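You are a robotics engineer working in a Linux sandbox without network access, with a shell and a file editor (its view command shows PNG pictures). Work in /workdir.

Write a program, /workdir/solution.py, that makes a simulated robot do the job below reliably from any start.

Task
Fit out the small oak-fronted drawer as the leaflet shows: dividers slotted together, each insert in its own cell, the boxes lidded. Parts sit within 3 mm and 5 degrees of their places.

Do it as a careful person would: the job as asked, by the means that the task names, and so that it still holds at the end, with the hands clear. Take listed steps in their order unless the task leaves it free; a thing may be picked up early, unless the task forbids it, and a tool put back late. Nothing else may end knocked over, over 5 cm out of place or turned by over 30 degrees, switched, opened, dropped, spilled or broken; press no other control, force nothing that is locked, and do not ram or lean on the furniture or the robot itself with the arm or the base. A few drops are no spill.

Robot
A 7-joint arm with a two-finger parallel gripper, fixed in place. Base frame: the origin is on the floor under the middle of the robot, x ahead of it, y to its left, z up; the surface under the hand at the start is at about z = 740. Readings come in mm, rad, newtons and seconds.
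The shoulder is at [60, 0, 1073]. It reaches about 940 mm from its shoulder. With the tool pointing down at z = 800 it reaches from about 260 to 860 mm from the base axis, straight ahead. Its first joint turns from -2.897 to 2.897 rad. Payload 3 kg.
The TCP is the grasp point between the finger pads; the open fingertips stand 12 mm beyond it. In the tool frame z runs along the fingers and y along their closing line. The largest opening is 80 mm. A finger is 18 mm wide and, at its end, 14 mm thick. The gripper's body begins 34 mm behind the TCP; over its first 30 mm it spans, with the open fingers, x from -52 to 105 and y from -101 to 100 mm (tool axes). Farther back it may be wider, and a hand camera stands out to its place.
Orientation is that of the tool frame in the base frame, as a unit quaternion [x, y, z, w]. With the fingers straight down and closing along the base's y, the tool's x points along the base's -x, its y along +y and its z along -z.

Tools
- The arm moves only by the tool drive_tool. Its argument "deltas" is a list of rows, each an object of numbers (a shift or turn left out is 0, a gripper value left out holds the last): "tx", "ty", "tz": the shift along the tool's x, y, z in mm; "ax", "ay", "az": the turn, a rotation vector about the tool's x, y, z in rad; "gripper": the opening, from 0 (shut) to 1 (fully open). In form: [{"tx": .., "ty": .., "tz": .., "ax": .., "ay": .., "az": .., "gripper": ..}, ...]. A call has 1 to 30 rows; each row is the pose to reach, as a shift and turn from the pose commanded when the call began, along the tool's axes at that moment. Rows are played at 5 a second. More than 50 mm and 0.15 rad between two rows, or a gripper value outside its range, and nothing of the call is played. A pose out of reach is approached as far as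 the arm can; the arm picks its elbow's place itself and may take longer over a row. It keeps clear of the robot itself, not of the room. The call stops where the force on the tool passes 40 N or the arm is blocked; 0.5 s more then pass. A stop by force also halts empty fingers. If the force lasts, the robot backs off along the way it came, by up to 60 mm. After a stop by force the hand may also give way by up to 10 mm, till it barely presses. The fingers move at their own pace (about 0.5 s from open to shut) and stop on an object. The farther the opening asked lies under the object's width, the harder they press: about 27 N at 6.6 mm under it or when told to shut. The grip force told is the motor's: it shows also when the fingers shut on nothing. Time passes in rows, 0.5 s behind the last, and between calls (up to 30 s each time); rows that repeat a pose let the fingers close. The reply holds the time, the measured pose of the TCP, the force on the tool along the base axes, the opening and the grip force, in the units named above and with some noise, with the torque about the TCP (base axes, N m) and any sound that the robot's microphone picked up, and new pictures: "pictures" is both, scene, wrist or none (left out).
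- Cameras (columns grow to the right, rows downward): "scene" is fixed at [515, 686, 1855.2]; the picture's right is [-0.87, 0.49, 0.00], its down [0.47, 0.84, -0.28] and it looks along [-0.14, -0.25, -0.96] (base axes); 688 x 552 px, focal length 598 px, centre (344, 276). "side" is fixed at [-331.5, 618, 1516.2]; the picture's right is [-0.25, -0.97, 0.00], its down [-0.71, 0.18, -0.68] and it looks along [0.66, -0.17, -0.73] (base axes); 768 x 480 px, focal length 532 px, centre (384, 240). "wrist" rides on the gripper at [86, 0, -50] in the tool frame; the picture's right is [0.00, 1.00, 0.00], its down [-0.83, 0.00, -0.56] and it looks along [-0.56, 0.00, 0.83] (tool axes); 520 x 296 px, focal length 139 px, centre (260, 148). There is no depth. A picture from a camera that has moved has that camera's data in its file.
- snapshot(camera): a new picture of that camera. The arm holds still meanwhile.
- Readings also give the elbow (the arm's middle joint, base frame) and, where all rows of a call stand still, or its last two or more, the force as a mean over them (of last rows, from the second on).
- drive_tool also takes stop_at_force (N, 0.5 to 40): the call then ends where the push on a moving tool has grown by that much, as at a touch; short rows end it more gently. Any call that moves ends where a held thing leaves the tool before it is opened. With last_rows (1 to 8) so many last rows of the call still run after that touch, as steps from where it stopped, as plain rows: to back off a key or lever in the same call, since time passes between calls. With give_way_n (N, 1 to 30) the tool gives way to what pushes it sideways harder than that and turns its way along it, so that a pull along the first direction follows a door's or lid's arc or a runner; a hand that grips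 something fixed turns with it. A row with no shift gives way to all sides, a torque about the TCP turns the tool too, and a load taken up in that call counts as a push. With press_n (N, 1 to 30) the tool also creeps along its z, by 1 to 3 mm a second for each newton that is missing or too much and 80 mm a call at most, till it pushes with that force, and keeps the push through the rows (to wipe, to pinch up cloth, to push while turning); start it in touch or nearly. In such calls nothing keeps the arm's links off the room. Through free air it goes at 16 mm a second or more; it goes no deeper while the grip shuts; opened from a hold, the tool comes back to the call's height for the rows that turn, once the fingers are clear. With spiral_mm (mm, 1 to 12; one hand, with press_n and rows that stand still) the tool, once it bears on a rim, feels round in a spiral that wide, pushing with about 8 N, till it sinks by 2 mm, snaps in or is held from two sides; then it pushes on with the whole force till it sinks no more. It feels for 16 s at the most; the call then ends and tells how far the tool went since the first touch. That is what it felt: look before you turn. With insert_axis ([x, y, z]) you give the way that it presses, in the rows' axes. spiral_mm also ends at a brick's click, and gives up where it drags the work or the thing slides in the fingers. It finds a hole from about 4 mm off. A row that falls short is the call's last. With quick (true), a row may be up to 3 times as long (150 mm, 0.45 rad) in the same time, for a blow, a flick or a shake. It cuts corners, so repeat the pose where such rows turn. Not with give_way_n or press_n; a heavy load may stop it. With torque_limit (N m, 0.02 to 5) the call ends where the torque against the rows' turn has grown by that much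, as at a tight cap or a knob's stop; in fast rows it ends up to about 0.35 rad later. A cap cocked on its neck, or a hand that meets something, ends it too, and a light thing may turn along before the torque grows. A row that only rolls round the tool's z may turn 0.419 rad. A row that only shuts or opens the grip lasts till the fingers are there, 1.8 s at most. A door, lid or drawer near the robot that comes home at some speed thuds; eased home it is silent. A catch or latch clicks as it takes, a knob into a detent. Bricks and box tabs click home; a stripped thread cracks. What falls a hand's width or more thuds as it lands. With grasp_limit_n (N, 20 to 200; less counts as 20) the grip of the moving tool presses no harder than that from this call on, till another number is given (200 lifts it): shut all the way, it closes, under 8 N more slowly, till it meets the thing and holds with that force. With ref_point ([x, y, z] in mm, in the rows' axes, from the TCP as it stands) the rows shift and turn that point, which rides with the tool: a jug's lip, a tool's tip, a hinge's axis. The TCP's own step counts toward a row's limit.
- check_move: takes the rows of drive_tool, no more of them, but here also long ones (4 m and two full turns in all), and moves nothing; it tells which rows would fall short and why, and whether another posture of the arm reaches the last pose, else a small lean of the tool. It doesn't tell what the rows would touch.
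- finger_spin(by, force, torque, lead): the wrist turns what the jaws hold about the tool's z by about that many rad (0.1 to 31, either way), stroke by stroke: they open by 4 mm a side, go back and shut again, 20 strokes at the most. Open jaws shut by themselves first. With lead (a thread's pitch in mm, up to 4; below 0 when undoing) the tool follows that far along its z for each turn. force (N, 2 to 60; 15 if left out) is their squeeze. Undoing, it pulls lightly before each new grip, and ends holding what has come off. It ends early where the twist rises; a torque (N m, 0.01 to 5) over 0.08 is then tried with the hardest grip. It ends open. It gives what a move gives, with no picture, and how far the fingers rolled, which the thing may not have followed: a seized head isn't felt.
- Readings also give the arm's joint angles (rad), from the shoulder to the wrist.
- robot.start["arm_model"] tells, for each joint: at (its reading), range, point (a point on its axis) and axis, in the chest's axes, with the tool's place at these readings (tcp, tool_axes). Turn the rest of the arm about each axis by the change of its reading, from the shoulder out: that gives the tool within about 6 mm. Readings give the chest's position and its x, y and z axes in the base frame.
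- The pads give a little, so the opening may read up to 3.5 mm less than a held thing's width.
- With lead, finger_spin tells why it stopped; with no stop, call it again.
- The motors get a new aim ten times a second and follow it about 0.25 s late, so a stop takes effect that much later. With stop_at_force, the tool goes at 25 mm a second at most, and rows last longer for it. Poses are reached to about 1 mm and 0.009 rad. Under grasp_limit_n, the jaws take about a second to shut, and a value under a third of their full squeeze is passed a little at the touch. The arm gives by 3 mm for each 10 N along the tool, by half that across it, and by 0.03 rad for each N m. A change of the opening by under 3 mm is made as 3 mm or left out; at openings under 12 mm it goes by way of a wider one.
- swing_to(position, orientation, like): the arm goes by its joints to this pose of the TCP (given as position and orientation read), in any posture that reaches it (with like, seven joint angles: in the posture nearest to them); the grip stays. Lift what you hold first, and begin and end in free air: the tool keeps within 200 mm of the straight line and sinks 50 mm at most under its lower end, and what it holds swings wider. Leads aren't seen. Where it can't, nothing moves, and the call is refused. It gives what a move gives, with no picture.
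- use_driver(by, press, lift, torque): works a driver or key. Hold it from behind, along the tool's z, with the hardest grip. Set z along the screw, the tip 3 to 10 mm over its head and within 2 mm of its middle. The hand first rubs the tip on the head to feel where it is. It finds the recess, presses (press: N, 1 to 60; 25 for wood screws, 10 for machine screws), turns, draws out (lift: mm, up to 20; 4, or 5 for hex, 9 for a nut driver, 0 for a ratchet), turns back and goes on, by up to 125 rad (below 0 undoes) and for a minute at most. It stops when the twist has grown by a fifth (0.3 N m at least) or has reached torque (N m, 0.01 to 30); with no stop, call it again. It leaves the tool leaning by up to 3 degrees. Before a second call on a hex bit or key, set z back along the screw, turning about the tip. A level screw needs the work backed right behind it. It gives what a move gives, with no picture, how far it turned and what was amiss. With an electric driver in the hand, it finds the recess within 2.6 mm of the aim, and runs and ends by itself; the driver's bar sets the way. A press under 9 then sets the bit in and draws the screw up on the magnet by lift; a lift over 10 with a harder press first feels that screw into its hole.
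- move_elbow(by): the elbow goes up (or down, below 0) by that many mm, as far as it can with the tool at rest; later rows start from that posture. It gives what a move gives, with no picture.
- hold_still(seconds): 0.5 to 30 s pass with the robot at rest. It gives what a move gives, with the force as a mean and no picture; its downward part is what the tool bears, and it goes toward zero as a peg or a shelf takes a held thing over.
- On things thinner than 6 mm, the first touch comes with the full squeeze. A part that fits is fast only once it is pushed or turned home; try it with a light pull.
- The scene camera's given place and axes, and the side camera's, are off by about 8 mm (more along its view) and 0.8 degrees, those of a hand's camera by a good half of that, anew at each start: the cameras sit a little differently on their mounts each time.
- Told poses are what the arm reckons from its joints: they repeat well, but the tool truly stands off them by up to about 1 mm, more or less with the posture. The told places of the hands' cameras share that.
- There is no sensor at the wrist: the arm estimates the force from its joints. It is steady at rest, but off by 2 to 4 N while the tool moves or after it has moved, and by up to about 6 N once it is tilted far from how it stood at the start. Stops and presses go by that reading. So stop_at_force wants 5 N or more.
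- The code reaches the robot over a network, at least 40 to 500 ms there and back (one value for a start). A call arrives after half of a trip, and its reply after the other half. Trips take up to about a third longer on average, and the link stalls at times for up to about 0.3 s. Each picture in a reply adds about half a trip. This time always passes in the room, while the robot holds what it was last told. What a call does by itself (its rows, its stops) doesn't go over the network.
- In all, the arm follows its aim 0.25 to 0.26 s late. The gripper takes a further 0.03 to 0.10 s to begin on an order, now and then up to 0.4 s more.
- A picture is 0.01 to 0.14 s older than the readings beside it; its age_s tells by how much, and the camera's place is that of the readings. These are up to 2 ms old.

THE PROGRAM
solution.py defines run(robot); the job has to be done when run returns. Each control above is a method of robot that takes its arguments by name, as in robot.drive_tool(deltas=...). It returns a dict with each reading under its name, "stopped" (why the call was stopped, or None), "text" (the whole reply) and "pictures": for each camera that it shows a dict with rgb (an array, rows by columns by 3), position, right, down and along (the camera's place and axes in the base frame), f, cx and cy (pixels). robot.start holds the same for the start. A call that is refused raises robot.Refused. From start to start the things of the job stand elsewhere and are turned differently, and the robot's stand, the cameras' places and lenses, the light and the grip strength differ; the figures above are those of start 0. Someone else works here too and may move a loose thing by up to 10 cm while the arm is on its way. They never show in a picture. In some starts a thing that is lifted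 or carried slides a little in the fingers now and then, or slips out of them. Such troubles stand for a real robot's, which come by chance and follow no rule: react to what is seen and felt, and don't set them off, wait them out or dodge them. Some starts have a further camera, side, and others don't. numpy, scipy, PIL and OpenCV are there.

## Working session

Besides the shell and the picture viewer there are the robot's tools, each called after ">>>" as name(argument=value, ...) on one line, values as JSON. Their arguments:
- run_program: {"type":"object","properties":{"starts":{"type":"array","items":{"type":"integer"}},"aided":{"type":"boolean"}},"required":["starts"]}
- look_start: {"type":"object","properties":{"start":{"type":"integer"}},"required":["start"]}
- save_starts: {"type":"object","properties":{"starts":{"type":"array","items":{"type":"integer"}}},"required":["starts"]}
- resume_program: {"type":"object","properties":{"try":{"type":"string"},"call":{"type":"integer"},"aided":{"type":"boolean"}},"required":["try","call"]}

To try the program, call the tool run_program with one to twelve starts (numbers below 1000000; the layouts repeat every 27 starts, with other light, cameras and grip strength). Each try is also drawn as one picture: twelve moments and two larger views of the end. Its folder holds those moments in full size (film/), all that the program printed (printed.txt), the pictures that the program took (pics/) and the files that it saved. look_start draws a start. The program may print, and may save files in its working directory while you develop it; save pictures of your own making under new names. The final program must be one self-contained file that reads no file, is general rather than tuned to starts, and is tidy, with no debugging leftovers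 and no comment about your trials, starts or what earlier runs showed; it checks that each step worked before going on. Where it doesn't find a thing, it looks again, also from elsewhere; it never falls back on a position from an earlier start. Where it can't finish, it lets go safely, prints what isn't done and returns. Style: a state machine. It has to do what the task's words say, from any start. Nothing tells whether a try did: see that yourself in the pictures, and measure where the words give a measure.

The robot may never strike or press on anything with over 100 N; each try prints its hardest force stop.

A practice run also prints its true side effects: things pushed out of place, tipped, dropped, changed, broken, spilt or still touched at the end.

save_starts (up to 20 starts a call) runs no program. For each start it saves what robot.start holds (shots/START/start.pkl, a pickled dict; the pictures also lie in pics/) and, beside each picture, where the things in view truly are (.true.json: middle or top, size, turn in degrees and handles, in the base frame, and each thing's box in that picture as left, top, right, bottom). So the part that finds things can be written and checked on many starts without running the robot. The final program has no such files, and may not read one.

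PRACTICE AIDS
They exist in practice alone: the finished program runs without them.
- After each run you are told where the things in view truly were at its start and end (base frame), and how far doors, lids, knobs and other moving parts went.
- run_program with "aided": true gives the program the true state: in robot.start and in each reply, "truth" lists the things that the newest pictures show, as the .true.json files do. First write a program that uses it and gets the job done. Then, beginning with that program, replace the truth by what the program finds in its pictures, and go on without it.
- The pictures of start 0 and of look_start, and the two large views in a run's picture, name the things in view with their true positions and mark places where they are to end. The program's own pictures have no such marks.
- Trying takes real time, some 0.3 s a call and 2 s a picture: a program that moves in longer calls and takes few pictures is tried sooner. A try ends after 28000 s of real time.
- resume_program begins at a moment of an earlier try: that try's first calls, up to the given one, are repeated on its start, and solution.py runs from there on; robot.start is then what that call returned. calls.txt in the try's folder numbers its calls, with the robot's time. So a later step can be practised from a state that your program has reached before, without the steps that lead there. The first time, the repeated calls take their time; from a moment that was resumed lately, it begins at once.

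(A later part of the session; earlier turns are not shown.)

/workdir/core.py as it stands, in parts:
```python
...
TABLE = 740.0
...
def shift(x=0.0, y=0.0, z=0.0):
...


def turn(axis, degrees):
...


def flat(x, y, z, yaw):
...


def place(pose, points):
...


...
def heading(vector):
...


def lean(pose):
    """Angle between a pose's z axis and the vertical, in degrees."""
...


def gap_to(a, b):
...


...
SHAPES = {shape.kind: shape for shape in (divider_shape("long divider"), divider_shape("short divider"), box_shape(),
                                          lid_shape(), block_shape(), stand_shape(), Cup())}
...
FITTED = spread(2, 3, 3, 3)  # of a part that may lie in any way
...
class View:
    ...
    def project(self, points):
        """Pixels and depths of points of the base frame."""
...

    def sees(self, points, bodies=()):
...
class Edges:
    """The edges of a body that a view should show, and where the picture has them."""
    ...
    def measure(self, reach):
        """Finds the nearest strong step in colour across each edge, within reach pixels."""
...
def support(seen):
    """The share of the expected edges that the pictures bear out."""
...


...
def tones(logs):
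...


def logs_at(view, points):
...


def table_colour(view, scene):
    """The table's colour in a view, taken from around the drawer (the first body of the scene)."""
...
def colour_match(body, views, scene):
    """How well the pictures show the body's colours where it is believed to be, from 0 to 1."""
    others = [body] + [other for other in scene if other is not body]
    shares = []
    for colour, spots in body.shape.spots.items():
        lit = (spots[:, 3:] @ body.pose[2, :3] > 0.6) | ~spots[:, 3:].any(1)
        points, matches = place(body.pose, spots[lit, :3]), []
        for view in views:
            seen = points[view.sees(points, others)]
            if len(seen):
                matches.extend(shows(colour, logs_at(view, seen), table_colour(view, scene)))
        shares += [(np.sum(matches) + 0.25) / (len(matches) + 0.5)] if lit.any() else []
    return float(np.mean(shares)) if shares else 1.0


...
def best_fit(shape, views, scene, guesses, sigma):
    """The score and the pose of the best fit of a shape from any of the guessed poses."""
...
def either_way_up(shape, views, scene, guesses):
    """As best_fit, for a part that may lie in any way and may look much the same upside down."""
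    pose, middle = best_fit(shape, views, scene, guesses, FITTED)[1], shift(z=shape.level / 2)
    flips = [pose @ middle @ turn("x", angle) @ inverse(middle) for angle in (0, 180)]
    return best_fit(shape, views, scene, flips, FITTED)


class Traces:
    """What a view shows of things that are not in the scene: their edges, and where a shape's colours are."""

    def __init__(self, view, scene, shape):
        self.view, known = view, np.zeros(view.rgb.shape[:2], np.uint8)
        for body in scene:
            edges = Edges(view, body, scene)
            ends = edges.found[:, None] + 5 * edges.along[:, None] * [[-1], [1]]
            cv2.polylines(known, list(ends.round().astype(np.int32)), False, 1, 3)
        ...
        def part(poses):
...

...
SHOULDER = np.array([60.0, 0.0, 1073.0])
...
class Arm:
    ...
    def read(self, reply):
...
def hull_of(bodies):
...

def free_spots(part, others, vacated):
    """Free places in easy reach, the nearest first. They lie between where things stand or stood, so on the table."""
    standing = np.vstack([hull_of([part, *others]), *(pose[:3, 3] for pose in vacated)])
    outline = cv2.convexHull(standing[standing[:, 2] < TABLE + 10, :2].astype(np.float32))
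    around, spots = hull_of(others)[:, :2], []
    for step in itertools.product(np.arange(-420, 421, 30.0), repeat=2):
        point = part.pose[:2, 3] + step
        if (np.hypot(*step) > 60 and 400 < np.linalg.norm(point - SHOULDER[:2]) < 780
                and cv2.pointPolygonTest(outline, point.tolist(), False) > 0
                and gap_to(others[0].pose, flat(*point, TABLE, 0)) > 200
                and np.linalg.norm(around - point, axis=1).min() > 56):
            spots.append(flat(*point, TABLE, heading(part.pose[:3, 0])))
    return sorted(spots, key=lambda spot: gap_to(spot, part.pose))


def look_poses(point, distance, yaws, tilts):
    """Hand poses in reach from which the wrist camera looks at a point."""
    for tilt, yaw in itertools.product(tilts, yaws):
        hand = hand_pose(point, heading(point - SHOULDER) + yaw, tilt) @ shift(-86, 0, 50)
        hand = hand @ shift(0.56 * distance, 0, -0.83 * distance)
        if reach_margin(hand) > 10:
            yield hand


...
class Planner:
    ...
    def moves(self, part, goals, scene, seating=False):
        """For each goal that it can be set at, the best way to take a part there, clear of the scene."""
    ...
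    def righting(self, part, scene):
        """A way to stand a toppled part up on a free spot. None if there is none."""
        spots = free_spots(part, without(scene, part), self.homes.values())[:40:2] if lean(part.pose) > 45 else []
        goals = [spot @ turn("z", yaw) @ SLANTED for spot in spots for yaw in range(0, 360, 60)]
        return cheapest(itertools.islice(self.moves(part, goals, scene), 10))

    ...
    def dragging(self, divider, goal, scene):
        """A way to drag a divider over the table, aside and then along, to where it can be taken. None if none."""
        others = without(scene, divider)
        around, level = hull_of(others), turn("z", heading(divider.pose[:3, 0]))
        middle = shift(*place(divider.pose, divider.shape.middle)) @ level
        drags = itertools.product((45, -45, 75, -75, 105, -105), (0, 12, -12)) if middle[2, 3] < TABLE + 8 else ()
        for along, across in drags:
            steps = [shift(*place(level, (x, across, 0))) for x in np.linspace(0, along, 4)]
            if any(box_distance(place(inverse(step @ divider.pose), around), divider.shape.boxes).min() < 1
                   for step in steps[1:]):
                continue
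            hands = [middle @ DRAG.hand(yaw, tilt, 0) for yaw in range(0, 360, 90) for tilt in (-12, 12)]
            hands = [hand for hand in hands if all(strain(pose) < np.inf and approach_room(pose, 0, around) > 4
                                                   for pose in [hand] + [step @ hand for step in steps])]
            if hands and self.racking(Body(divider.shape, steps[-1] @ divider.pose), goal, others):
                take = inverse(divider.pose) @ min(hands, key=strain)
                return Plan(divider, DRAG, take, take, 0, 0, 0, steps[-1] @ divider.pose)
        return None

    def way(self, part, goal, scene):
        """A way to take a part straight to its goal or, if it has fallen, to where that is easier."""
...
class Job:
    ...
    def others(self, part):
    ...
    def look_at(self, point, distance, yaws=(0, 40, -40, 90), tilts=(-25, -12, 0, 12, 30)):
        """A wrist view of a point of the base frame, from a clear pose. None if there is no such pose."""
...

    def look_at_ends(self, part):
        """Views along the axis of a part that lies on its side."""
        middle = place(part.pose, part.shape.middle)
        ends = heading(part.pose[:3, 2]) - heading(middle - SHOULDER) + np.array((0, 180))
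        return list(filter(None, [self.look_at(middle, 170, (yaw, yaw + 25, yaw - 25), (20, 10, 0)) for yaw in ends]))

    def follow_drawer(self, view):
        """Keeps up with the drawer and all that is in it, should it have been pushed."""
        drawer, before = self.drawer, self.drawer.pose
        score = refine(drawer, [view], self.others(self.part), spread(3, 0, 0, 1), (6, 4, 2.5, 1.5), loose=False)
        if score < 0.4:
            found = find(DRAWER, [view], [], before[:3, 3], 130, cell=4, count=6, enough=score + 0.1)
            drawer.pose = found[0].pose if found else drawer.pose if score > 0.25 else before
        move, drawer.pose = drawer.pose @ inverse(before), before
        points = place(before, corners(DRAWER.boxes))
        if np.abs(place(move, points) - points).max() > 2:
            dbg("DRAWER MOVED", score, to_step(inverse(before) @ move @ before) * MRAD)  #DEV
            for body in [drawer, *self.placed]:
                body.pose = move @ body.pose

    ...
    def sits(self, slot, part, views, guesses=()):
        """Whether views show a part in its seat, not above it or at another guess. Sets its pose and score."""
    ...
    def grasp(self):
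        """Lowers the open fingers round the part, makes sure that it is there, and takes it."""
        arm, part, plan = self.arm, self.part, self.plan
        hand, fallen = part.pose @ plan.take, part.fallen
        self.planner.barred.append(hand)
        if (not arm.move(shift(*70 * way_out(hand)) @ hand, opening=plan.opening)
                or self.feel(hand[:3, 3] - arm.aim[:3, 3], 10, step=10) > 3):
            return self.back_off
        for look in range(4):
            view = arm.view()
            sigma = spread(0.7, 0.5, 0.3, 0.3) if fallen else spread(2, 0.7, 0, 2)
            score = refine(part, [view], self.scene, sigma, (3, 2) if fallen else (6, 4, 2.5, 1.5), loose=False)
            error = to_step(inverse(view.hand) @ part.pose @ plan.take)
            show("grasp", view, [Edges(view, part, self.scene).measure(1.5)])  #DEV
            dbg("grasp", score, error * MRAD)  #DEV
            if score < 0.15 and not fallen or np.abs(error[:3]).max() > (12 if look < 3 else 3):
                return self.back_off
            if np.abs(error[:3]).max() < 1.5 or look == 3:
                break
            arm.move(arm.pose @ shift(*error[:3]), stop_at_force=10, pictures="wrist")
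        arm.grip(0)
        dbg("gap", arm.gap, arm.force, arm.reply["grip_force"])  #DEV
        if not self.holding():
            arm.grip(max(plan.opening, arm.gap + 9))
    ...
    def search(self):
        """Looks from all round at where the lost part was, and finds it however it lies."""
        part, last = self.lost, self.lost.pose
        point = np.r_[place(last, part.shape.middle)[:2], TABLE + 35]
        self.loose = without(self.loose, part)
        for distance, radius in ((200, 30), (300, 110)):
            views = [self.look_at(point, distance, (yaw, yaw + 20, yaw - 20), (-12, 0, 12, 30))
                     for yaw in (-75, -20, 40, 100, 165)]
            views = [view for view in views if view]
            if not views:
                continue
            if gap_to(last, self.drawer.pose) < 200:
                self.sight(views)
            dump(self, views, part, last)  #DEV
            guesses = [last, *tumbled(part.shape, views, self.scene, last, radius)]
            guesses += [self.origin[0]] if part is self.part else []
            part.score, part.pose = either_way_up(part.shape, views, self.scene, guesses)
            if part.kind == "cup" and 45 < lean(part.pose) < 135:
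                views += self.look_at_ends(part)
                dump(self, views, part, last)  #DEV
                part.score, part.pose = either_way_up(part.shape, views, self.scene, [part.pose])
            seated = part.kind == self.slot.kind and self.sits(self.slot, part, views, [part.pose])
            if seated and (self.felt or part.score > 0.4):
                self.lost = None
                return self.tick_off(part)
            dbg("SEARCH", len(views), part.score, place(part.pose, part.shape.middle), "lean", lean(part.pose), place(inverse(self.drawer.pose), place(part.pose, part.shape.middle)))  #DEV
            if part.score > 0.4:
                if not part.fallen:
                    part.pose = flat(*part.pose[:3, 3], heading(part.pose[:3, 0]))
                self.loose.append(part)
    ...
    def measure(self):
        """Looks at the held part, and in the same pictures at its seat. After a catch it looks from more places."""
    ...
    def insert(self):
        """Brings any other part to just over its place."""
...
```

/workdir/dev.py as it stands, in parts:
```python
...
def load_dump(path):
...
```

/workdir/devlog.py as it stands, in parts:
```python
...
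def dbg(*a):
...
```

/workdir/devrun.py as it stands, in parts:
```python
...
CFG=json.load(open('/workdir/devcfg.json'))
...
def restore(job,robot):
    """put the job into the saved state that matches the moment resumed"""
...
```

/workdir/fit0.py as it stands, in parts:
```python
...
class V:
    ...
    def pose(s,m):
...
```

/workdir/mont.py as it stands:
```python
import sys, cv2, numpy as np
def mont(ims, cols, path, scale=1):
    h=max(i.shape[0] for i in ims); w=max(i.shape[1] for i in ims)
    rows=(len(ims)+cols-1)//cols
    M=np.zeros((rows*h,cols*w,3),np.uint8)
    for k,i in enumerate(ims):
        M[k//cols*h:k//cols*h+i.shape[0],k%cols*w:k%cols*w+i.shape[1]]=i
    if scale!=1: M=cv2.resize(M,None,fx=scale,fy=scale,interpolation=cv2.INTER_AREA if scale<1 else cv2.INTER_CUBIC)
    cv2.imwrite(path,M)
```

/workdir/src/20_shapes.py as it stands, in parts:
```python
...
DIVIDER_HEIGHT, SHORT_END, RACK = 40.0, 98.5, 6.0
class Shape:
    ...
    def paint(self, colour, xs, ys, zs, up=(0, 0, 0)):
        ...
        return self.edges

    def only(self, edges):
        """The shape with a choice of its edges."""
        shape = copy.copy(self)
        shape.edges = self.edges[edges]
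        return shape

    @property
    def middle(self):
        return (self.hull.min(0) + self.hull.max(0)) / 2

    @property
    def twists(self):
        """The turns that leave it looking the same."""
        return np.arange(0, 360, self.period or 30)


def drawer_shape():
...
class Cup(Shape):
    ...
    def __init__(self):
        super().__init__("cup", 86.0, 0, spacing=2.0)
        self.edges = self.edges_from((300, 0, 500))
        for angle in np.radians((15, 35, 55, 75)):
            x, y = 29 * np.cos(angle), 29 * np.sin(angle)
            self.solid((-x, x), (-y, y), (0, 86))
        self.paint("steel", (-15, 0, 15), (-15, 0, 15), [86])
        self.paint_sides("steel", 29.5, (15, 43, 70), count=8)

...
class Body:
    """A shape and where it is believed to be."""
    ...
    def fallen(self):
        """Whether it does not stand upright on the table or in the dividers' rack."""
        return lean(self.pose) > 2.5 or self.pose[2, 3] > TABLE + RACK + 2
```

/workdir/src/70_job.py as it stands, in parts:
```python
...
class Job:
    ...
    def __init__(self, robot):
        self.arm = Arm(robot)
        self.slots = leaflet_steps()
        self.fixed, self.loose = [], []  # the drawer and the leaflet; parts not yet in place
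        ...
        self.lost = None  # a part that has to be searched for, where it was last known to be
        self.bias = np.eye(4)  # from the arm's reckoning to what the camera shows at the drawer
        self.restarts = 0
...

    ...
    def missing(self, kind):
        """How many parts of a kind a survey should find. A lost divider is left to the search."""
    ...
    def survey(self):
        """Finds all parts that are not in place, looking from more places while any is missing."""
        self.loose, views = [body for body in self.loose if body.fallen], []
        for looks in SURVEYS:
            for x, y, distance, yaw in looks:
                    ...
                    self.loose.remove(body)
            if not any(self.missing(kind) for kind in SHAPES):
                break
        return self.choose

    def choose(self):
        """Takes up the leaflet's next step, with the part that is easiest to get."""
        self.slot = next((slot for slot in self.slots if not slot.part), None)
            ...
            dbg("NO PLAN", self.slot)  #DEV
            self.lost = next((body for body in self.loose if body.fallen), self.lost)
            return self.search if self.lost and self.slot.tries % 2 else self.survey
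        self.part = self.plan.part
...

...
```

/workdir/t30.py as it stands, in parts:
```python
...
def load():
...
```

>>> resume_program(try="030_start218", call=386)

```text
start 218: the program ran to its end; ended at 1090 s after 25 calls; force stops 0; side effects: none; picture: runs/034_start218/film.png
truly, at the start (base frame, mm): long divider middle [108.0, 599.0, 766.0], turned 45.0 degrees; long divider middle [197.0, 510.0, 766.0], turned 45.0 degrees; short divider middle [78.0, 629.0, 766.0], turned 45.0 degrees; short divider middle [138.0, 569.0, 766.0], turned 45.0 degrees; short divider middle [168.0, 540.0, 766.0], turned 45.0 degrees; walnut box middle [525.0, 222.0, 768.0], turned -47.0 degrees; walnut lid middle [423.0, 90.0, 754.0], turned -108.0 degrees; walnut box middle [631.0, 129.0, 768.0], turned -9.0 degrees; walnut lid middle [535.0, -53.0, 754.0], turned -151.0 degrees; walnut box middle [753.0, 316.0, 768.0], turned -165.0 degrees; walnut lid middle [686.0, -6.0, 754.0], turned 97.0 degrees; steel brush cup middle [625.0, 304.0, 783.0], turned -63.0 degrees; cherry lipstick block middle [501.0, 133.0, 774.0], turned -40.0 degrees; steel brush cup middle [824.0, 61.0, 783.0], turned 25.0 degrees; cherry lipstick block middle [481.0, 15.0, 774.0], turned -56.0 degrees; black ring stand middle [560.0, 78.0, 776.0], turned -44.0 degrees
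truly, at the end (base frame, mm): long divider middle [338.0, 337.0, 768.0], turned 135.0 degrees; long divider middle [385.0, 383.0, 768.0], turned 135.0 degrees; short divider middle [408.0, 313.0, 768.0], turned -135.0 degrees; short divider middle [315.0, 407.0, 768.0], turned -135.0 degrees; short divider middle [362.0, 360.0, 768.0], turned 45.0 degrees; walnut box middle [338.0, 383.0, 776.0], turned 45.0 degrees; walnut lid middle [338.0, 292.0, 811.0], turned -135.0 degrees; walnut box middle [338.0, 291.0, 776.0], turned -45.0 degrees; walnut lid middle [338.0, 382.0, 811.0], turned 135.0 degrees; walnut box middle [431.0, 289.0, 776.0], turned -45.0 degrees; walnut lid middle [431.0, 289.0, 811.0], turned 135.0 degrees; steel brush cup middle [339.0, 476.0, 791.0], turned -32.0 degrees; cherry lipstick block middle [385.0, 429.0, 782.0], turned -45.0 degrees; steel brush cup middle [478.0, 335.0, 791.0], turned -30.0 degrees; cherry lipstick block middle [432.0, 383.0, 782.0], turned -45.0 degrees; black ring stand middle [245.0, 383.0, 784.0], turned 44.0 degrees
The drawer is fitted out.
cpu 8 calls 26
```

```bash
cd /workdir; for r in runs/033* runs/034*; do grep -v 'pic\|dump\|STATE\|^sight\|^lower' $r/dbg.txt | cut -c1-170 | head -32; done
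```

```text
sits block at (33, 66) 5 False 0.05 [ 0.02 -0.88  0.14  1.08] 0.66 128.1 [  234.1  -102.1    20.7 -1253.4  1113.3 -1131.7]
SEARCH 5 0.66 [553.3  267.22 769.12] lean 89.25 [300.81 -32.08  29.12]
plan block at (33, 66) [526.59 288.24 768.68] FALLEN  [36.0, 90.0, 11.8] lean 59.25 (0.0, 0.0, 0.0) 0.0 margin 39.79
grasp 0.54 [-1.09 -0.69  1.03 -1.91  6.78 -2.31]
gap 12.8 [-1.4 -1.8 -0.1] 45.0
in hand 1 0.76 [  0.17  -0.02  -0.13 -12.56   1.34  -1.  ]
insert -0.02 drop 3.0 [-0.8 -0.9  0. ] 12.8
sits block at (33, 66) 2 True 0.76 [0.25 0.13 0.21 0.41] 0.77 0.46 [ 0.2  0.2  0.3  3.2  2.8 -0.6]
PRINT Placed the block at (33, 66).
PRINT Not done: cup at (-99, 66); cup at (99, 66)
sits cup at (99, 66) 7 False 0.06 [ 0.04 -0.27  0.05  0.  ] 0.52 194.26 [  386.     38.1    21.9   513.1 -1494.9   -91.1]
SEARCH 7 0.52 [739.46 107.9  769.51] lean 90.52 [443.87  92.46  29.51]
elbow 150.97 55.06 [0.646, 0.602, -0.438, 1.993, -0.047, 0.347, 0.871]
plan cup at (99, 66) [776.76  86.52 769.9 ] FALLEN  [80.0, 300.0, 11.6] lean 52.87 (0.0, 0.0, 0.0) 0.0 margin 38.06
grasp 0.51 [-3.01 -0.67 -0.06 -6.85  1.58  3.15]
grasp 0.5 [-0.14 -0.32  0.18 -7.58 -0.75  3.88]
gap 57.8 [-0.6 -0.8 -2.2] 42.7
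in hand 1 0.7 [ -0.71  -0.01  -0.05  -0.41 -10.17   0.  ]
insert 0.65 drop 0.0 [-0.8  0.8  0.3] 57.8
sits cup at (99, 66) 2 True 0.22 [ 0.85 -0.33  0.14  0.48] 0.23 1.01 [  1.5  -1.4   0.  -11.6  -5.9  41.5]
PRINT Placed the cup at (99, 66).
PRINT The drawer is fitted out.
```

```bash
cd /workdir; ls runs/034_start218 runs/034_start218/film | head -30; cat > t65.py <<'E'
from dev import *
import glob
f=sorted(glob.glob('runs/034_start218/search*.pkl'))[-1]; S,V,scene,loose,pl=load_dump(f); row=[]; sh=SHAPES['cup']
for v in V[-2:]:
    c=np.clip(v.project(np.array([(739,108,769)],float))[0][0].astype(int),(60,60),(460,236)); row.append(cv2.resize(v.rgb[c[1]-60:c[1]+60,c[0]-60:c[0]+60,::-1][::-1,::-1].copy(),(400,400),interpolation=cv2.INTER_CUBIC))
ov=sorted(glob.glob('runs/034_start218/ov*sits.jpg'))[-1]; im=cv2.imread(ov); row.append(cv2.resize(im,(703,400)))
cv2.imwrite('v/a.png',np.hstack(row))
for y in (150,330):
    sc,P=best_fit(sh,V,scene,[flat(739,108,769,y)@turn('y',90)@shift(z=-43)],FITTED); b=Body(sh,P)
    print(y,round(sc,3),[round(support([Edges(v,b,scene).measure(1.5)]),2) for v in V],colour_match(b,V,scene))
    pts=place(P,[(x,y,86) for x in (-15,0,15) for y in (-15,0,15)])
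    for v in V[-2:]:
        s=v.sees(pts,[b])
        if s.any(): print(np.percentile(tones(logs_at(v,pts[s]))-table_colour(v,scene),(10,50,90),0).T.round(2).tolist())
E
rm -f v/a.png; python3 t65.py
```

```text
runs/034_start218:
calls.txt
dbg.txt
film
film.png
log.pkl
ov003_sits.jpg
ov004_sits.jpg
ov005_sits.jpg
ov006_sits.jpg
ov007_grasp.jpg
ov008_grasp.jpg
ov009_hand.jpg
ov010_sight.jpg
ov011_sits.jpg
pics
printed.txt
search001.pkl
search002.pkl
solution.py

runs/034_start218/film:
00_0s.png
01_27s.png
02_97s.png
03_128s.png
04_168s.png
05_269s.png
06_333s.png
07_482s.png
150 0.48 [0.43, 0.4, 0.36, 0.37, 0.44, 0.49, 0.62] 0.8064708806250641
[[-1.66, -1.44, -1.31], [-0.04, -0.01, 0.01], [0.0, 0.05, 0.1]]
330 0.28 [0.4, 0.38, 0.39, 0.37, 0.46, 0.53, 0.4] 0.40175153597319024
[[-1.06, -0.76, -0.66], [-0.01, 0.01, 0.03], [-0.03, -0.01, 0.07]]
```

View /workdir/v/a.png

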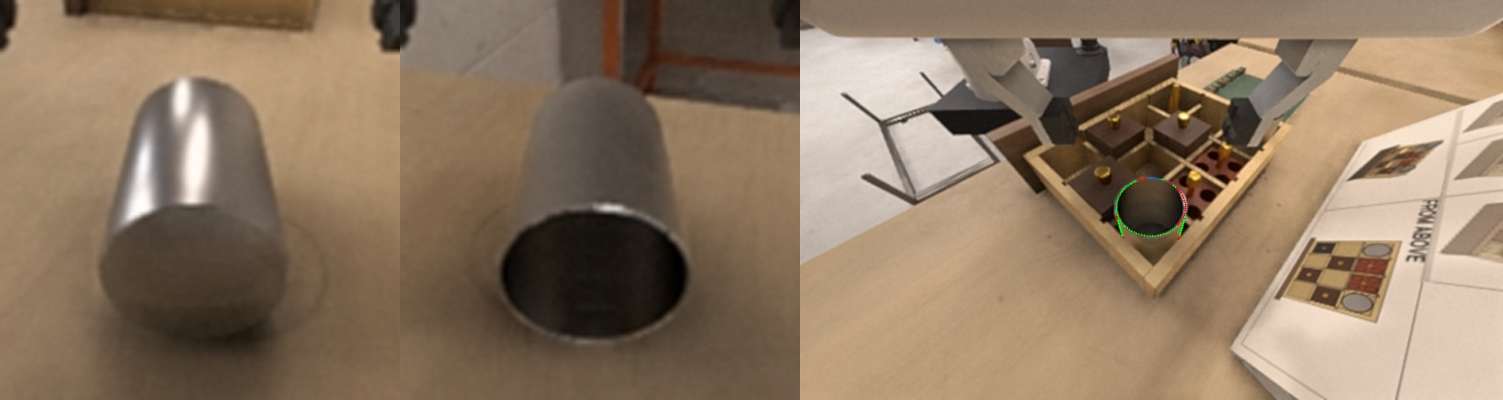

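```bash
cd /workdir; python3 - <<'E'
p='src/20_shapes.py'; s=open(p).read()
s=s.replace('''self.paint("steel", (-15, 0, 15), (-15, 0, 15), [86])''','''self.paint("steel", (-15, 0, 15), (-15, 0, 15), [86], (0, 0, 1))''')
s=s.replace('''    @property
    def fallen(self):''','''    @property
    def middle(self):
        return place(self.pose, self.shape.middle)

    @property
    def toppled(self):
        return 45 < lean(self.pose) < 135

    @property
    def fallen(self):''')
s=s.replace('''    @property
    def twists(self):''','''    def flips(self, pose):
        """A pose, and the one upside down that looks most like it."""
        return pose, pose @ shift(z=self.level) @ turn("x", 180)

    @property
    def twists(self):''')
open(p,'w').write(s)
p='src/40_find.py'; s=open(p).read()
s=s.replace('''    return float(np.mean(shares)) if shares else 1.0
''','''    return float(np.mean(shares or 0.5)) if body.shape.spots else 1.0
''')
a=s.index('    pose, middle = best_fit(shape, views, scene, guesses, FITTED)[1]'); b=s.index('class Traces')
s=s[:a]+'''    pose = best_fit(shape, views, scene, guesses, FITTED)[1]
    return best_fit(shape, views, scene, shape.flips(pose), FITTED)


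def mouth_lightness(cup, views, scene):
    """How light a toppled cup looks at the end that is taken for its mouth. The true one is the darker."""
    points = place(cup.pose, [(x, y, cup.shape.level) for x in (-12, 0, 12) for y in (-12, 0, 12)])
    found = [np.median(logs_at(view, points)) - table_colour(view, scene)[0]
             for view in views if view.sees(points, [cup, *scene]).all()]
    return np.mean(found or -1.1)


'''+s[b:]
open(p,'w').write(s)
p='src/60_plan.py'; s=open(p).read()
s=s.replace("if lean(part.pose) > 45 else []","if part.toppled else []").replace("shift(*place(divider.pose, divider.shape.middle)) @ level","shift(*divider.middle) @ level")
open(p,'w').write(s)
p='src/70_job.py'; s=open(p).read()
a=s.index('    def look_at_ends'); b=s.index('    def follow_drawer')
s=s[:a]+'''    def find_mouth(self, cup):
        """Turns a cup's pose so that its mouth is up or, by a look at each end, where it truly is."""
        cups = sorted((Body(cup.shape, pose) for pose in cup.shape.flips(cup.pose)), key=lambda body: lean(body.pose))
        if cup.toppled:
            ends = heading(cup.pose[:3, 2]) - heading(cup.middle - SHOULDER) + np.array((0, 180))
            views = [self.look_at(cup.middle, 170, (yaw, yaw + 25, yaw - 25), (20, 10, 0)) for yaw in ends]
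            cups.sort(key=lambda body: mouth_lightness(body, list(filter(None, views)), self.scene))
            dbg("MOUTH", [mouth_lightness(body, list(filter(None, views)), self.scene) for body in cups], cups[0].pose[:3, 2])  #DEV
        cup.pose = cups[0].pose

'''+s[b:]
a=s.index('            if part.kind == "cup" and 45'); b=s.index('            seated = part.kind == self.slot.kind')
s=s[:a]+'''            if part.kind == "cup":
                self.find_mouth(part)
'''+s[b:]
s=s.replace("point = np.r_[place(last, part.shape.middle)[:2], TABLE + 35]","point = np.r_[part.middle[:2], TABLE + 35]")
open(p,'w').write(s)
E
./build.sh; cat > x5.py <<'E'
import sys; sys.path.insert(0,'/workdir')
import devrun, core, numpy as np, itertools
from core import *
rng=np.random.default_rng(int(sys.modules['devrun'].CFG.get('seed',0)))
class J(Job):
    def find_drawer(s):
        st=devrun.restore(s,s.arm.robot); s.slot.tries=1; s.done=set()
        pl=s.planner; way=pl.way
        def forced(part,goal,scene):
            if part.toppled and 'divider' not in part.kind and s.force: return pl.righting(part,scene) or way(part,goal,scene)
            return way(part,goal,scene)
        pl.way=forced; s.force=True; s.again=[x for x in s.slots if x.kind=='stand']
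        return getattr(s,st)
    def choose(s):
        slot=next((x for x in s.slots if not x.part),None)
        if slot and slot.kind=='cup' and s.again:
            slot=s.again.pop(); s.loose.append(slot.part); slot.part=None
        if slot and slot.kind in ('cup','stand') and id(slot) not in s.done:
            s.done.add(id(slot)); s.slot=slot; part=next(b for b in s.loose if b.kind==slot.kind); o=s.others(part)
            spots=[p for p in free_spots(part,o,s.planner.homes.values()) if np.linalg.norm(hull_of(o)[:,:2]-p[:2,3],axis=1).min()>80]
            goals=[p@turn('z',rng.uniform(0,360))@shift(z=30)@turn('y',90 if slot.kind=='cup' else 98)@shift(z=-30) for p in spots]
            s.plan=next(s.planner.moves(part,goals,o),None); s.part=part; core.dbg('TOPPLE',slot.kind,s.plan and s.plan.spot[:3,2:].T)
            if s.plan: return s.approach
        return super().choose()
    def look_in_hand(s,v):
        if s.plan.spot is None or lean(s.plan.spot)<45: super().look_in_hand(v)
def run(robot):
    devrun.run(robot,J)
E
cat > solution.py <<'E'
import sys; sys.path.insert(0,'/workdir')
from x5 import run
E
```

```text
(no output)
```

>>> resume_program(try="030_start216", call=287)

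```text
start 216: the program ran to its end; ended at 1509 s after 162 calls; force stops 0; side effects: none; picture: runs/035_start216/film.png
truly, at the start (base frame, mm): long divider middle [108.0, 740.0, 766.0], turned 45.0 degrees; long divider middle [197.0, 651.0, 766.0], turned 45.0 degrees; short divider middle [78.0, 770.0, 766.0], turned 45.0 degrees; short divider middle [138.0, 711.0, 766.0], turned 45.0 degrees; short divider middle [168.0, 681.0, 766.0], turned 45.0 degrees; walnut box middle [787.0, 499.0, 768.0], turned 119.0 degrees; walnut lid middle [380.0, 222.0, 754.0], turned 126.0 degrees; walnut box middle [600.0, 53.0, 768.0], turned 58.0 degrees; walnut lid middle [506.0, 100.0, 754.0], turned 52.0 degrees; walnut box middle [713.0, 213.0, 768.0], turned -29.0 degrees; walnut lid middle [665.0, 118.0, 754.0], turned 46.0 degrees; steel brush cup middle [534.0, 360.0, 783.0], turned 65.0 degrees; cherry lipstick block middle [471.0, 264.0, 774.0], turned -144.0 degrees; steel brush cup middle [702.0, 322.0, 783.0], turned 51.0 degrees; cherry lipstick block middle [613.0, 172.0, 774.0], turned -42.0 degrees; black ring stand middle [583.0, 254.0, 776.0], turned -38.0 degrees
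truly, at the end (base frame, mm): long divider middle [339.0, 479.0, 768.0], turned 135.0 degrees; long divider middle [385.0, 526.0, 768.0], turned 135.0 degrees; short divider middle [409.0, 456.0, 768.0], turned -135.0 degrees; short divider middle [316.0, 549.0, 768.0], turned -135.0 degrees; short divider middle [362.0, 503.0, 768.0], turned -135.0 degrees; walnut box middle [339.0, 527.0, 776.0], turned -134.0 degrees; walnut lid middle [339.0, 527.0, 811.0], turned -134.0 degrees; walnut box middle [433.0, 432.0, 776.0], turned 135.0 degrees; walnut lid middle [338.0, 432.0, 811.0], turned 135.0 degrees; walnut box middle [338.0, 432.0, 776.0], turned -45.0 degrees; walnut lid middle [433.0, 432.0, 811.0], turned 45.0 degrees; steel brush cup middle [535.0, 362.0, 783.0], turned 66.0 degrees; cherry lipstick block middle [386.0, 573.0, 782.0], turned -135.0 degrees; steel brush cup middle [702.0, 322.0, 783.0], turned 51.0 degrees; cherry lipstick block middle [433.0, 526.0, 782.0], turned -45.0 degrees; black ring stand middle [246.0, 525.0, 784.0], turned 45.0 degrees
Cannot go on: the stand at (-99, -66) was not found, reached or got in, in 8 tries
Not done: stand at (-99, -66); cup at (-99, 66); cup at (99, 66)
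cpu 253 calls 163
```

```bash
cd /workdir; for r in runs/035*; do grep -v 'pic\|dump\|STATE\|^sight\|^lower' $r/dbg.txt | cut -c1-170 | head -90; done
```

```text
sits block at (33, 66) 5 False 0.04 [ 0.34 -1.06 -0.09  1.44] 0.66 128.11 [  234.   -102.2    20.7 -1255.1  1113.9 -1134.7]
SEARCH 5 0.66 [553.22 267.14 769.09] lean 89.3 [300.8  -32.19  29.09]
plan block at (33, 66) [526.54 288.21 768.68] FALLEN ASIDE [36.0, 270.0, 10.3] lean 59.3 (0.0, 0.0, 0.0) 0.0 margin 39.72
grasp 0.54 [-1.18 -0.58  0.95 -3.61  6.1   4.91]
gap 12.8 [-2.6 -2.  -0.6] 45.0
in hand 1 0.7 [ 0.27 -0.07 -0.14 -9.34  0.51  7.11]
sits block at (33, 66) 5 False 0.04 [-0.04 -0.88 -0.09  9.53] 0.78 141.13 [ 228.9 -165.    -8.1   -1.3   -5.5  116.5]
SEARCH 5 0.78 [478.5  247.45 773.93] lean 0.33 [261.67 -98.82  33.93]
plan block at (33, 66) [478.61 247.3  739.93]   [36.0, 0.0, 0.9] lean 0.0 (0.0, 0.0, 0.0) 0.0 margin 111.55
approach block True 0.76 0.73 [-0.23  0.23  0.    0.    0.   -1.28]
grasp 0.6 [-0.5   0.4   0.53 -0.24 -4.23  0.2 ]
gap 13.2 [-2.3  0.   0.3] 45.2
in hand 1 0.65 [ 0.09 -0.18 -0.04 -2.19 -2.11 -1.04]
insert -0.39 drop 0.0 [-3.3 -0.4  3.5] 13.2
sits block at (33, 66) 2 True 0.76 [ 0.77  0.6  -0.04 -1.46] 0.77 0.55 [ 0.8  0.8  0.   5.   0.4 -3. ]
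PRINT Placed the block at (33, 66).
TOPPLE stand [[ -0.99  -0.1   -0.14]
 [186.49 618.79 774.18]]
approach stand True 0.37 0.21 [  0.67  -1.32   0.     0.     0.   -16.31]
refind []
grasp 0.0 [-0.   -0.38 -0.34  2.22  0.24 -0.69]
survey 5 [('cu', 0.63, 535.0, 362.0), ('cu', 0.62, 703.0, 321.0)]
survey 9 [('cu', 0.63, 535.0, 362.0), ('cu', 0.62, 703.0, 321.0)]
survey 13 [('cu', 0.63, 535.0, 362.0), ('cu', 0.62, 703.0, 321.0)]
NO PLAN stand at (-99, -66)
survey 5 [('cu', 0.63, 703.0, 321.0), ('cu', 0.62, 535.0, 362.0)]
survey 9 [('cu', 0.63, 703.0, 321.0), ('cu', 0.62, 535.0, 362.0)]
survey 13 [('cu', 0.63, 703.0, 321.0), ('cu', 0.62, 535.0, 362.0)]
NO PLAN stand at (-99, -66)
survey 5 [('cu', 0.64, 703.0, 322.0), ('cu', 0.64, 535.0, 362.0)]
survey 9 [('cu', 0.64, 703.0, 322.0), ('cu', 0.64, 535.0, 362.0)]
survey 13 [('cu', 0.64, 703.0, 322.0), ('cu', 0.64, 535.0, 362.0)]
NO PLAN stand at (-99, -66)
survey 5 [('cu', 0.63, 535.0, 362.0), ('cu', 0.63, 703.0, 321.0)]
survey 9 [('cu', 0.63, 535.0, 362.0), ('cu', 0.63, 703.0, 321.0)]
survey 13 [('cu', 0.63, 535.0, 362.0), ('cu', 0.63, 703.0, 321.0)]
NO PLAN stand at (-99, -66)
survey 5 [('cu', 0.64, 535.0, 362.0), ('cu', 0.63, 703.0, 321.0)]
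survey 9 [('cu', 0.64, 535.0, 362.0), ('cu', 0.63, 703.0, 321.0)]
survey 13 [('cu', 0.64, 535.0, 362.0), ('cu', 0.63, 703.0, 321.0)]
NO PLAN stand at (-99, -66)
survey 5 [('cu', 0.65, 703.0, 321.0), ('cu', 0.62, 535.0, 362.0)]
survey 9 [('cu', 0.65, 703.0, 321.0), ('cu', 0.62, 535.0, 362.0)]
survey 13 [('cu', 0.65, 703.0, 321.0), ('cu', 0.62, 535.0, 362.0)]
NO PLAN stand at (-99, -66)
survey 5 [('cu', 0.64, 703.0, 321.0), ('cu', 0.63, 535.0, 362.0)]
survey 9 [('cu', 0.64, 703.0, 321.0), ('cu', 0.63, 535.0, 362.0)]
survey 13 [('cu', 0.64, 703.0, 321.0), ('cu', 0.63, 535.0, 362.0)]
NO PLAN stand at (-99, -66)
survey 5 [('cu', 0.64, 703.0, 321.0), ('cu', 0.62, 535.0, 362.0)]
survey 9 [('cu', 0.64, 703.0, 321.0), ('cu', 0.62, 535.0, 362.0)]
survey 13 [('cu', 0.64, 703.0, 321.0), ('cu', 0.62, 535.0, 362.0)]
NO PLAN stand at (-99, -66)
survey 5 [('cu', 0.64, 703.0, 321.0), ('cu', 0.6, 535.0, 362.0)]
survey 9 [('cu', 0.64, 703.0, 321.0), ('cu', 0.6, 535.0, 362.0)]
survey 13 [('cu', 0.64, 703.0, 321.0), ('cu', 0.6, 535.0, 362.0)]
PRINT Cannot go on: the stand at (-99, -66) was not found, reached or got in, in 8 tries
PRINT Not done: stand at (-99, -66); cup at (-99, 66); cup at (99, 66)
```

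```bash
cd /workdir; python3 - <<'E'
p='src/20_shapes.py'; s=open(p).read()
s=s.replace('''self.pose[2, 3] > TABLE + RACK + 2''','''self.pose[2, 3] > TABLE + (RACK + 2 if "divider" in self.kind else 4)''')
open(p,'w').write(s)
p='src/70_job.py'; s=open(p).read()
s=s.replace('''        self.bias = np.eye(4)  # from''','''        self.vanished = []  # parts that a survey has not found again, and that may have been knocked over
        self.bias = np.eye(4)  # from''')
s=s.replace('''        self.loose, views = [body for body in self.loose if body.fallen], []
''','''        known, views = self.loose + self.vanished, []
        self.loose = [body for body in self.loose if body.fallen]
''')
s=s.replace('''            if not any(self.missing(kind) for kind in SHAPES):
                break
        return self.choose
''','''            if not any(self.missing(kind) for kind in SHAPES):
                break
        self.vanished = [body for body in known if self.missing(body.kind)
                         and all(gap_to(body.pose, other.pose) > 15 for other in self.loose)]
        return self.choose
''')
s=s.replace('''            self.lost = next((body for body in self.loose if body.fallen), self.lost)
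''','''            doubtful = [body for body in self.loose if body.fallen] + [self.lost]
            doubtful += [body for body in self.vanished if body.kind == self.slot.kind and self.missing(body.kind)]
            self.lost = next(filter(None, doubtful), None)
''')
open(p,'w').write(s)
E
./build.sh
```

```text
(no output)
```

>>> resume_program(try="030_start216", call=287)

```text
start 216: the program ran to its end; ended at 1208 s after 152 calls; force stops 0; side effects: none; picture: runs/036_start216/film.png
truly, at the start (base frame, mm): long divider middle [108.0, 740.0, 766.0], turned 45.0 degrees; long divider middle [197.0, 651.0, 766.0], turned 45.0 degrees; short divider middle [78.0, 770.0, 766.0], turned 45.0 degrees; short divider middle [138.0, 711.0, 766.0], turned 45.0 degrees; short divider middle [168.0, 681.0, 766.0], turned 45.0 degrees; walnut box middle [787.0, 499.0, 768.0], turned 119.0 degrees; walnut lid middle [380.0, 222.0, 754.0], turned 126.0 degrees; walnut box middle [600.0, 53.0, 768.0], turned 58.0 degrees; walnut lid middle [506.0, 100.0, 754.0], turned 52.0 degrees; walnut box middle [713.0, 213.0, 768.0], turned -29.0 degrees; walnut lid middle [665.0, 118.0, 754.0], turned 46.0 degrees; steel brush cup middle [534.0, 360.0, 783.0], turned 65.0 degrees; cherry lipstick block middle [471.0, 264.0, 774.0], turned -144.0 degrees; steel brush cup middle [702.0, 322.0, 783.0], turned 51.0 degrees; cherry lipstick block middle [613.0, 172.0, 774.0], turned -42.0 degrees; black ring stand middle [583.0, 254.0, 776.0], turned -38.0 degrees
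truly, at the end (base frame, mm): long divider middle [339.0, 479.0, 768.0], turned 135.0 degrees; long divider middle [385.0, 526.0, 768.0], turned 135.0 degrees; short divider middle [409.0, 456.0, 768.0], turned -135.0 degrees; short divider middle [316.0, 549.0, 768.0], turned -135.0 degrees; short divider middle [362.0, 503.0, 768.0], turned -135.0 degrees; walnut box middle [339.0, 527.0, 776.0], turned -134.0 degrees; walnut lid middle [339.0, 527.0, 811.0], turned -134.0 degrees; walnut box middle [433.0, 432.0, 776.0], turned 135.0 degrees; walnut lid middle [338.0, 432.0, 811.0], turned 135.0 degrees; walnut box middle [338.0, 432.0, 776.0], turned -45.0 degrees; walnut lid middle [433.0, 432.0, 811.0], turned 45.0 degrees; steel brush cup middle [535.0, 362.0, 783.0], turned 66.0 degrees; cherry lipstick block middle [386.0, 573.0, 782.0], turned -135.0 degrees; steel brush cup middle [702.0, 322.0, 783.0], turned 51.0 degrees; cherry lipstick block middle [433.0, 526.0, 782.0], turned -45.0 degrees; black ring stand middle [152.0, 617.0, 770.0], turned -172.0 degrees
Cannot go on: the stand at (-99, -66) was not found, reached or got in, in 8 tries
Not done: stand at (-99, -66); cup at (-99, 66); cup at (99, 66)
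cpu 77 calls 153
```

```bash
cd /workdir; for r in runs/036*; do grep -v 'pic\|dump\|STATE\|^sight\|^lower\|^sits.*False' $r/dbg.txt | cut -c1-150 | tail -n +12 | head -70; done
```

```text
insert -0.2 drop 0.0 [0.4 0.6 3.7] 13.2
sits block at (33, 66) 2 True 0.78 [ 0.75  0.68 -0.06 -0.25] 0.78 0.57 [ 0.8  0.8  0.   3.7 -0.6 -1.7]
PRINT Placed the block at (33, 66).
TOPPLE stand [[ -0.99  -0.1   -0.14]
 [186.49 618.79 774.18]]
grasp 0.0 [-0.3  -0.27  0.45  0.7   1.86 -3.59]
gap 13.9 [ 0.5 -0.8  0.6] 45.0
SEARCH 5 0.54 [152.05 616.77 769.94] lean 101.49 [-230.2   -66.86   29.94]
plan stand at (-99, -66) [186.94 622.02 777.12] FALLEN ASIDE [37.0, 270.0, 8.3] lean 41.49 (0.0, 0.0, 0.0) 0.0 margin 117.54
SEARCH 5 0.55 [152.16 616.83 769.73] lean 101.42 [-230.17  -66.74   29.73]
plan stand at (-99, -66) [187.05 622.11 776.86] FALLEN ASIDE [37.0, 0.0, 11.0] lean 31.42 (0.0, 0.0, 0.0) 0.0 margin 111.63
SEARCH 5 0.54 [152.2  616.86 769.78] lean 101.48 [-230.16  -66.69   29.78]
plan stand at (-99, -66) [187.09 622.1  776.94] FALLEN ASIDE [37.0, 270.0, 13.3] lean 41.48 (0.0, 0.0, 0.0) 0.0 margin 117.53
SEARCH 5 0.55 [152.09 616.87 769.78] lean 101.4 [-230.25  -66.76   29.78]
plan stand at (-99, -66) [186.99 622.13 776.89] FALLEN ASIDE [37.0, 0.0, 15.9] lean 31.4 (0.0, 0.0, 0.0) 0.0 margin 111.65
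SEARCH 5 0.56 [152.09 616.84 770.08] lean 101.45 [-230.22  -66.79   30.08]
plan stand at (-99, -66) [186.99 622.06 777.23] FALLEN ASIDE [37.0, 0.0, 16.1] lean 31.45 (0.0, 0.0, 0.0) 0.0 margin 13.24
SEARCH 5 0.54 [152.04 616.91 769.94] lean 101.43 [-230.32  -66.77   29.94]
plan stand at (-99, -66) [186.93 622.18 777.07] FALLEN ASIDE [27.0, 0.0, 17.9] lean 43.94 (0.0, 0.0, 0.0) 0.0 margin 87.47
SEARCH 5 0.5 [152.05 616.82 769.85] lean 101.34 [-230.25  -66.83   29.85]
plan stand at (-99, -66) [186.94 622.11 776.93] FALLEN ASIDE [27.0, 0.0, 18.2] lean 43.79 (0.0, 0.0, 0.0) 0.0 margin 109.58
SEARCH 5 0.55 [152.1  616.79 770.05] lean 101.38 [-230.19  -66.82   30.05]
plan stand at (-99, -66) [186.99 622.08 777.16] FALLEN ASIDE [37.0, 0.0, 18.4] lean 41.38 (0.0, 0.0, 0.0) 0.0 margin 117.43
SEARCH 5 0.55 [152.1  616.77 770.01] lean 101.37 [-230.17  -66.83   30.01]
PRINT Cannot go on: the stand at (-99, -66) was not found, reached or got in, in 8 tries
PRINT Not done: stand at (-99, -66); cup at (-99, 66); cup at (99, 66)
```

```bash
cd /workdir; grep -v 'pic\|dump\|^sight\|^sits.*False' runs/036*/dbg.txt | cut -c1-190 | sed -n '/^SEARCH 5 0.54 .152.05/,$p' | head -24; python3 - <<'E'
import pickle
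L=pickle.load(open('/workdir/runs/036_start216/log.pkl','rb'))
for i in range(52,64): print(i,L[i][0],L[i][2].get('position'),L[i][2].get('stopped'),L[i][2].get('contact_force'))
E
```

```text
SEARCH 5 0.54 [152.05 616.77 769.94] lean 101.49 [-230.2   -66.86   29.94]
STATE choose 894.8 call 56
plan stand at (-99, -66) [186.94 622.02 777.12] FALLEN ASIDE [37.0, 270.0, 8.3] lean 41.49 (0.0, 0.0, 0.0) 0.0 margin 117.54
STATE approach 894.8 call 56
STATE grasp 905.2 call 57
lower 3.3 [-1.6 -1.  -0.1] stopped in row 9: the force on the tool 
STATE back_off 911.0 call 60
STATE search 913.5 call 62
SEARCH 5 0.55 [152.16 616.83 769.73] lean 101.42 [-230.17  -66.74   29.73]
STATE choose 932.8 call 68
plan stand at (-99, -66) [187.05 622.11 776.86] FALLEN ASIDE [37.0, 0.0, 11.0] lean 31.42 (0.0, 0.0, 0.0) 0.0 margin 111.63
STATE approach 932.8 call 68
STATE grasp 942.6 call 69
lower 4.45 [-3.2 -0.3 -0.4] stopped in row 8: the force on the tool 
lower 4.45 [-3.2 -0.3  0.9] stopped in row 2: the force on the tool 
STATE back_off 948.3 call 72
STATE search 950.6 call 74
SEARCH 5 0.54 [152.2  616.86 769.78] lean 101.48 [-230.16  -66.69   29.78]
STATE choose 969.8 call 80
plan stand at (-99, -66) [187.09 622.1  776.94] FALLEN ASIDE [37.0, 270.0, 13.3] lean 41.48 (0.0, 0.0, 0.0) 0.0 margin 117.53
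STATE approach 969.8 call 80
STATE grasp 980.3 call 81
lower 3.57 [-3.2 -0.6  0.1] stopped in row 8: the force on the tool 
lower 3.47 [-2.7 -0.7  0.2] stopped in row 2: the force on the tool 
52 drive_tool [150.0, 615.5, 894.4] None [-1.2, 0.1, 0.4]
53 drive_tool [150.1, 613.9, 893.2] None [-2.5, 0.6, 1.2]
54 drive_tool [151.7, 614.0, 894.6] None [-0.3, 0.1, 0.0]
55 drive_tool [151.9, 615.1, 893.6] None [-0.9, 0.3, -0.6]
56 drive_tool [151.9, 616.6, 894.1] None [-0.3, 0.2, 0.1]
57 drive_tool [134.7, 614.5, 841.1] None [-2.7, 0.2, 0.5]
58 drive_tool [134.9, 614.3, 836.7] None [-2.0, 0.4, -0.1]
59 drive_tool [134.5, 615.1, 769.7] stopped in row 9: the force on the tool changed by as much as was asked; the commanded pose now lies on the row's line, as far along as the tool got [-1.6, -1.0, -0.1]
60 drive_tool [134.5, 615.2, 769.6] None [-1.4, -3.0, 6.3]
61 drive_tool [134.9, 615.2, 811.7] None [-0.9, -0.7, -2.3]
62 drive_tool [135.1, 615.0, 841.6] None [-2.6, 0.6, -1.1]
63 drive_tool [151.0, 616.0, 893.8] None [-0.9, -0.3, -0.2]
```

```bash
cd /workdir; python3 - <<'E'
p='src/60_plan.py'; s=open(p).read()
a=s.index('def free_spots'); b=s.index('def look_poses')
s=s[:a]+'''def free_spots(part, others, homes):
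    """Free places in easy reach and off the dividers' rack, the nearest first.

    They lie between places where things stand or have stood, and so on the table.
    """
    standing = np.vstack([hull_of([part, *others]), *(pose[:3, 3] for pose in homes.values())])
    outline = cv2.convexHull(standing[standing[:, 2] < TABLE + 10, :2].astype(np.float32))
    taken = [others[0].pose] + [pose for kind, pose in homes.items() if "divider" in kind]
    around, spots = hull_of(others)[:, :2], []
    for step in itertools.product(np.arange(-600, 601, 30.0), repeat=2):
        point = part.pose[:2, 3] + step
        spot = flat(*point, TABLE, heading(part.pose[:3, 0]))
        if (np.hypot(*step) > 60 and 400 < np.linalg.norm(point - SHOULDER[:2]) < 780
                and cv2.pointPolygonTest(outline, point.tolist(), False) > 0
                and all(gap_to(pose, spot) > 210 for pose in taken)
                and np.linalg.norm(around - point, axis=1).min() > 56):
            spots.append(spot)
    return sorted(spots, key=lambda spot: gap_to(spot, part.pose))


'''+s[b:]
s=s.replace("self.homes.values())[","self.homes)[")
open(p,'w').write(s)
p='src/70_job.py'; s=open(p).read()
s=s.replace('''        hand, fallen = part.pose @ plan.take, part.fallen
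''','''        hand, fallen = part.pose @ plan.take, part.fallen
        tolerance = 6 if fallen else 3
''')
s=s.replace("10, step=10) > 3):","10, step=10) > tolerance):").replace("(12 if look < 3 else 3):","(12 if look < 3 else tolerance):")
open(p,'w').write(s)
E
./build.sh; sed -i 's/s.planner.homes.values()/s.planner.homes/' x5.py; grep -n "homes" core.py | cut -c1-140
```

```text
1135:def free_spots(part, others, homes):
1140:    standing = np.vstack([hull_of([part, *others]), *(pose[:3, 3] for pose in homes.values())])
1142:    taken = [others[0].pose] + [pose for kind, pose in homes.items() if "divider" in kind]
1179:        self.homes = {}  # for each kind, the last place on the table or in the rack that a part was taken from
1232:        spots = free_spots(part, without(scene, part), self.homes)[:40:2] if part.toppled else []
1241:        others, home = without(scene, divider), self.homes[divider.kind]
1284:        spots = ([self.homes[part.kind]] if part.fallen else []) + free_spots(part, others, self.homes)[:25]
1741:            self.planner.homes[part.kind] = part.pose
1789:            spots = [self.planner.homes[part.kind] @ turn("z", twist) for twist in part.shape.twists]
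```

>>> resume_program(try="030_start216", call=287)

```text
start 216: the program ran to its end; ended at 1266 s after 166 calls; force stops 0; side effects: none; picture: runs/037_start216/film.png
truly, at the start (base frame, mm): long divider middle [108.0, 740.0, 766.0], turned 45.0 degrees; long divider middle [197.0, 651.0, 766.0], turned 45.0 degrees; short divider middle [78.0, 770.0, 766.0], turned 45.0 degrees; short divider middle [138.0, 711.0, 766.0], turned 45.0 degrees; short divider middle [168.0, 681.0, 766.0], turned 45.0 degrees; walnut box middle [787.0, 499.0, 768.0], turned 119.0 degrees; walnut lid middle [380.0, 222.0, 754.0], turned 126.0 degrees; walnut box middle [600.0, 53.0, 768.0], turned 58.0 degrees; walnut lid middle [506.0, 100.0, 754.0], turned 52.0 degrees; walnut box middle [713.0, 213.0, 768.0], turned -29.0 degrees; walnut lid middle [665.0, 118.0, 754.0], turned 46.0 degrees; steel brush cup middle [534.0, 360.0, 783.0], turned 65.0 degrees; cherry lipstick block middle [471.0, 264.0, 774.0], turned -144.0 degrees; steel brush cup middle [702.0, 322.0, 783.0], turned 51.0 degrees; cherry lipstick block middle [613.0, 172.0, 774.0], turned -42.0 degrees; black ring stand middle [583.0, 254.0, 776.0], turned -38.0 degrees
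truly, at the end (base frame, mm): long divider middle [339.0, 479.0, 768.0], turned 135.0 degrees; long divider middle [385.0, 526.0, 768.0], turned 135.0 degrees; short divider middle [409.0, 456.0, 768.0], turned -135.0 degrees; short divider middle [316.0, 549.0, 768.0], turned -135.0 degrees; short divider middle [362.0, 503.0, 768.0], turned -135.0 degrees; walnut box middle [339.0, 527.0, 776.0], turned -134.0 degrees; walnut lid middle [339.0, 527.0, 811.0], turned -135.0 degrees; walnut box middle [433.0, 432.0, 776.0], turned 135.0 degrees; walnut lid middle [338.0, 432.0, 811.0], turned 135.0 degrees; walnut box middle [338.0, 432.0, 776.0], turned -45.0 degrees; walnut lid middle [433.0, 432.0, 811.0], turned 45.0 degrees; steel brush cup middle [340.0, 619.0, 791.0], turned 81.0 degrees; cherry lipstick block middle [386.0, 573.0, 782.0], turned -135.0 degrees; steel brush cup middle [564.0, 281.0, 783.0], turned -100.0 degrees; cherry lipstick block middle [432.0, 526.0, 782.0], turned -45.0 degrees; black ring stand middle [245.0, 524.0, 784.0], turned 45.0 degrees
Cannot go on: the cup at (99, 66) was not found, reached or got in, in 8 tries
Not done: cup at (99, 66)
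cpu 97 calls 167
```

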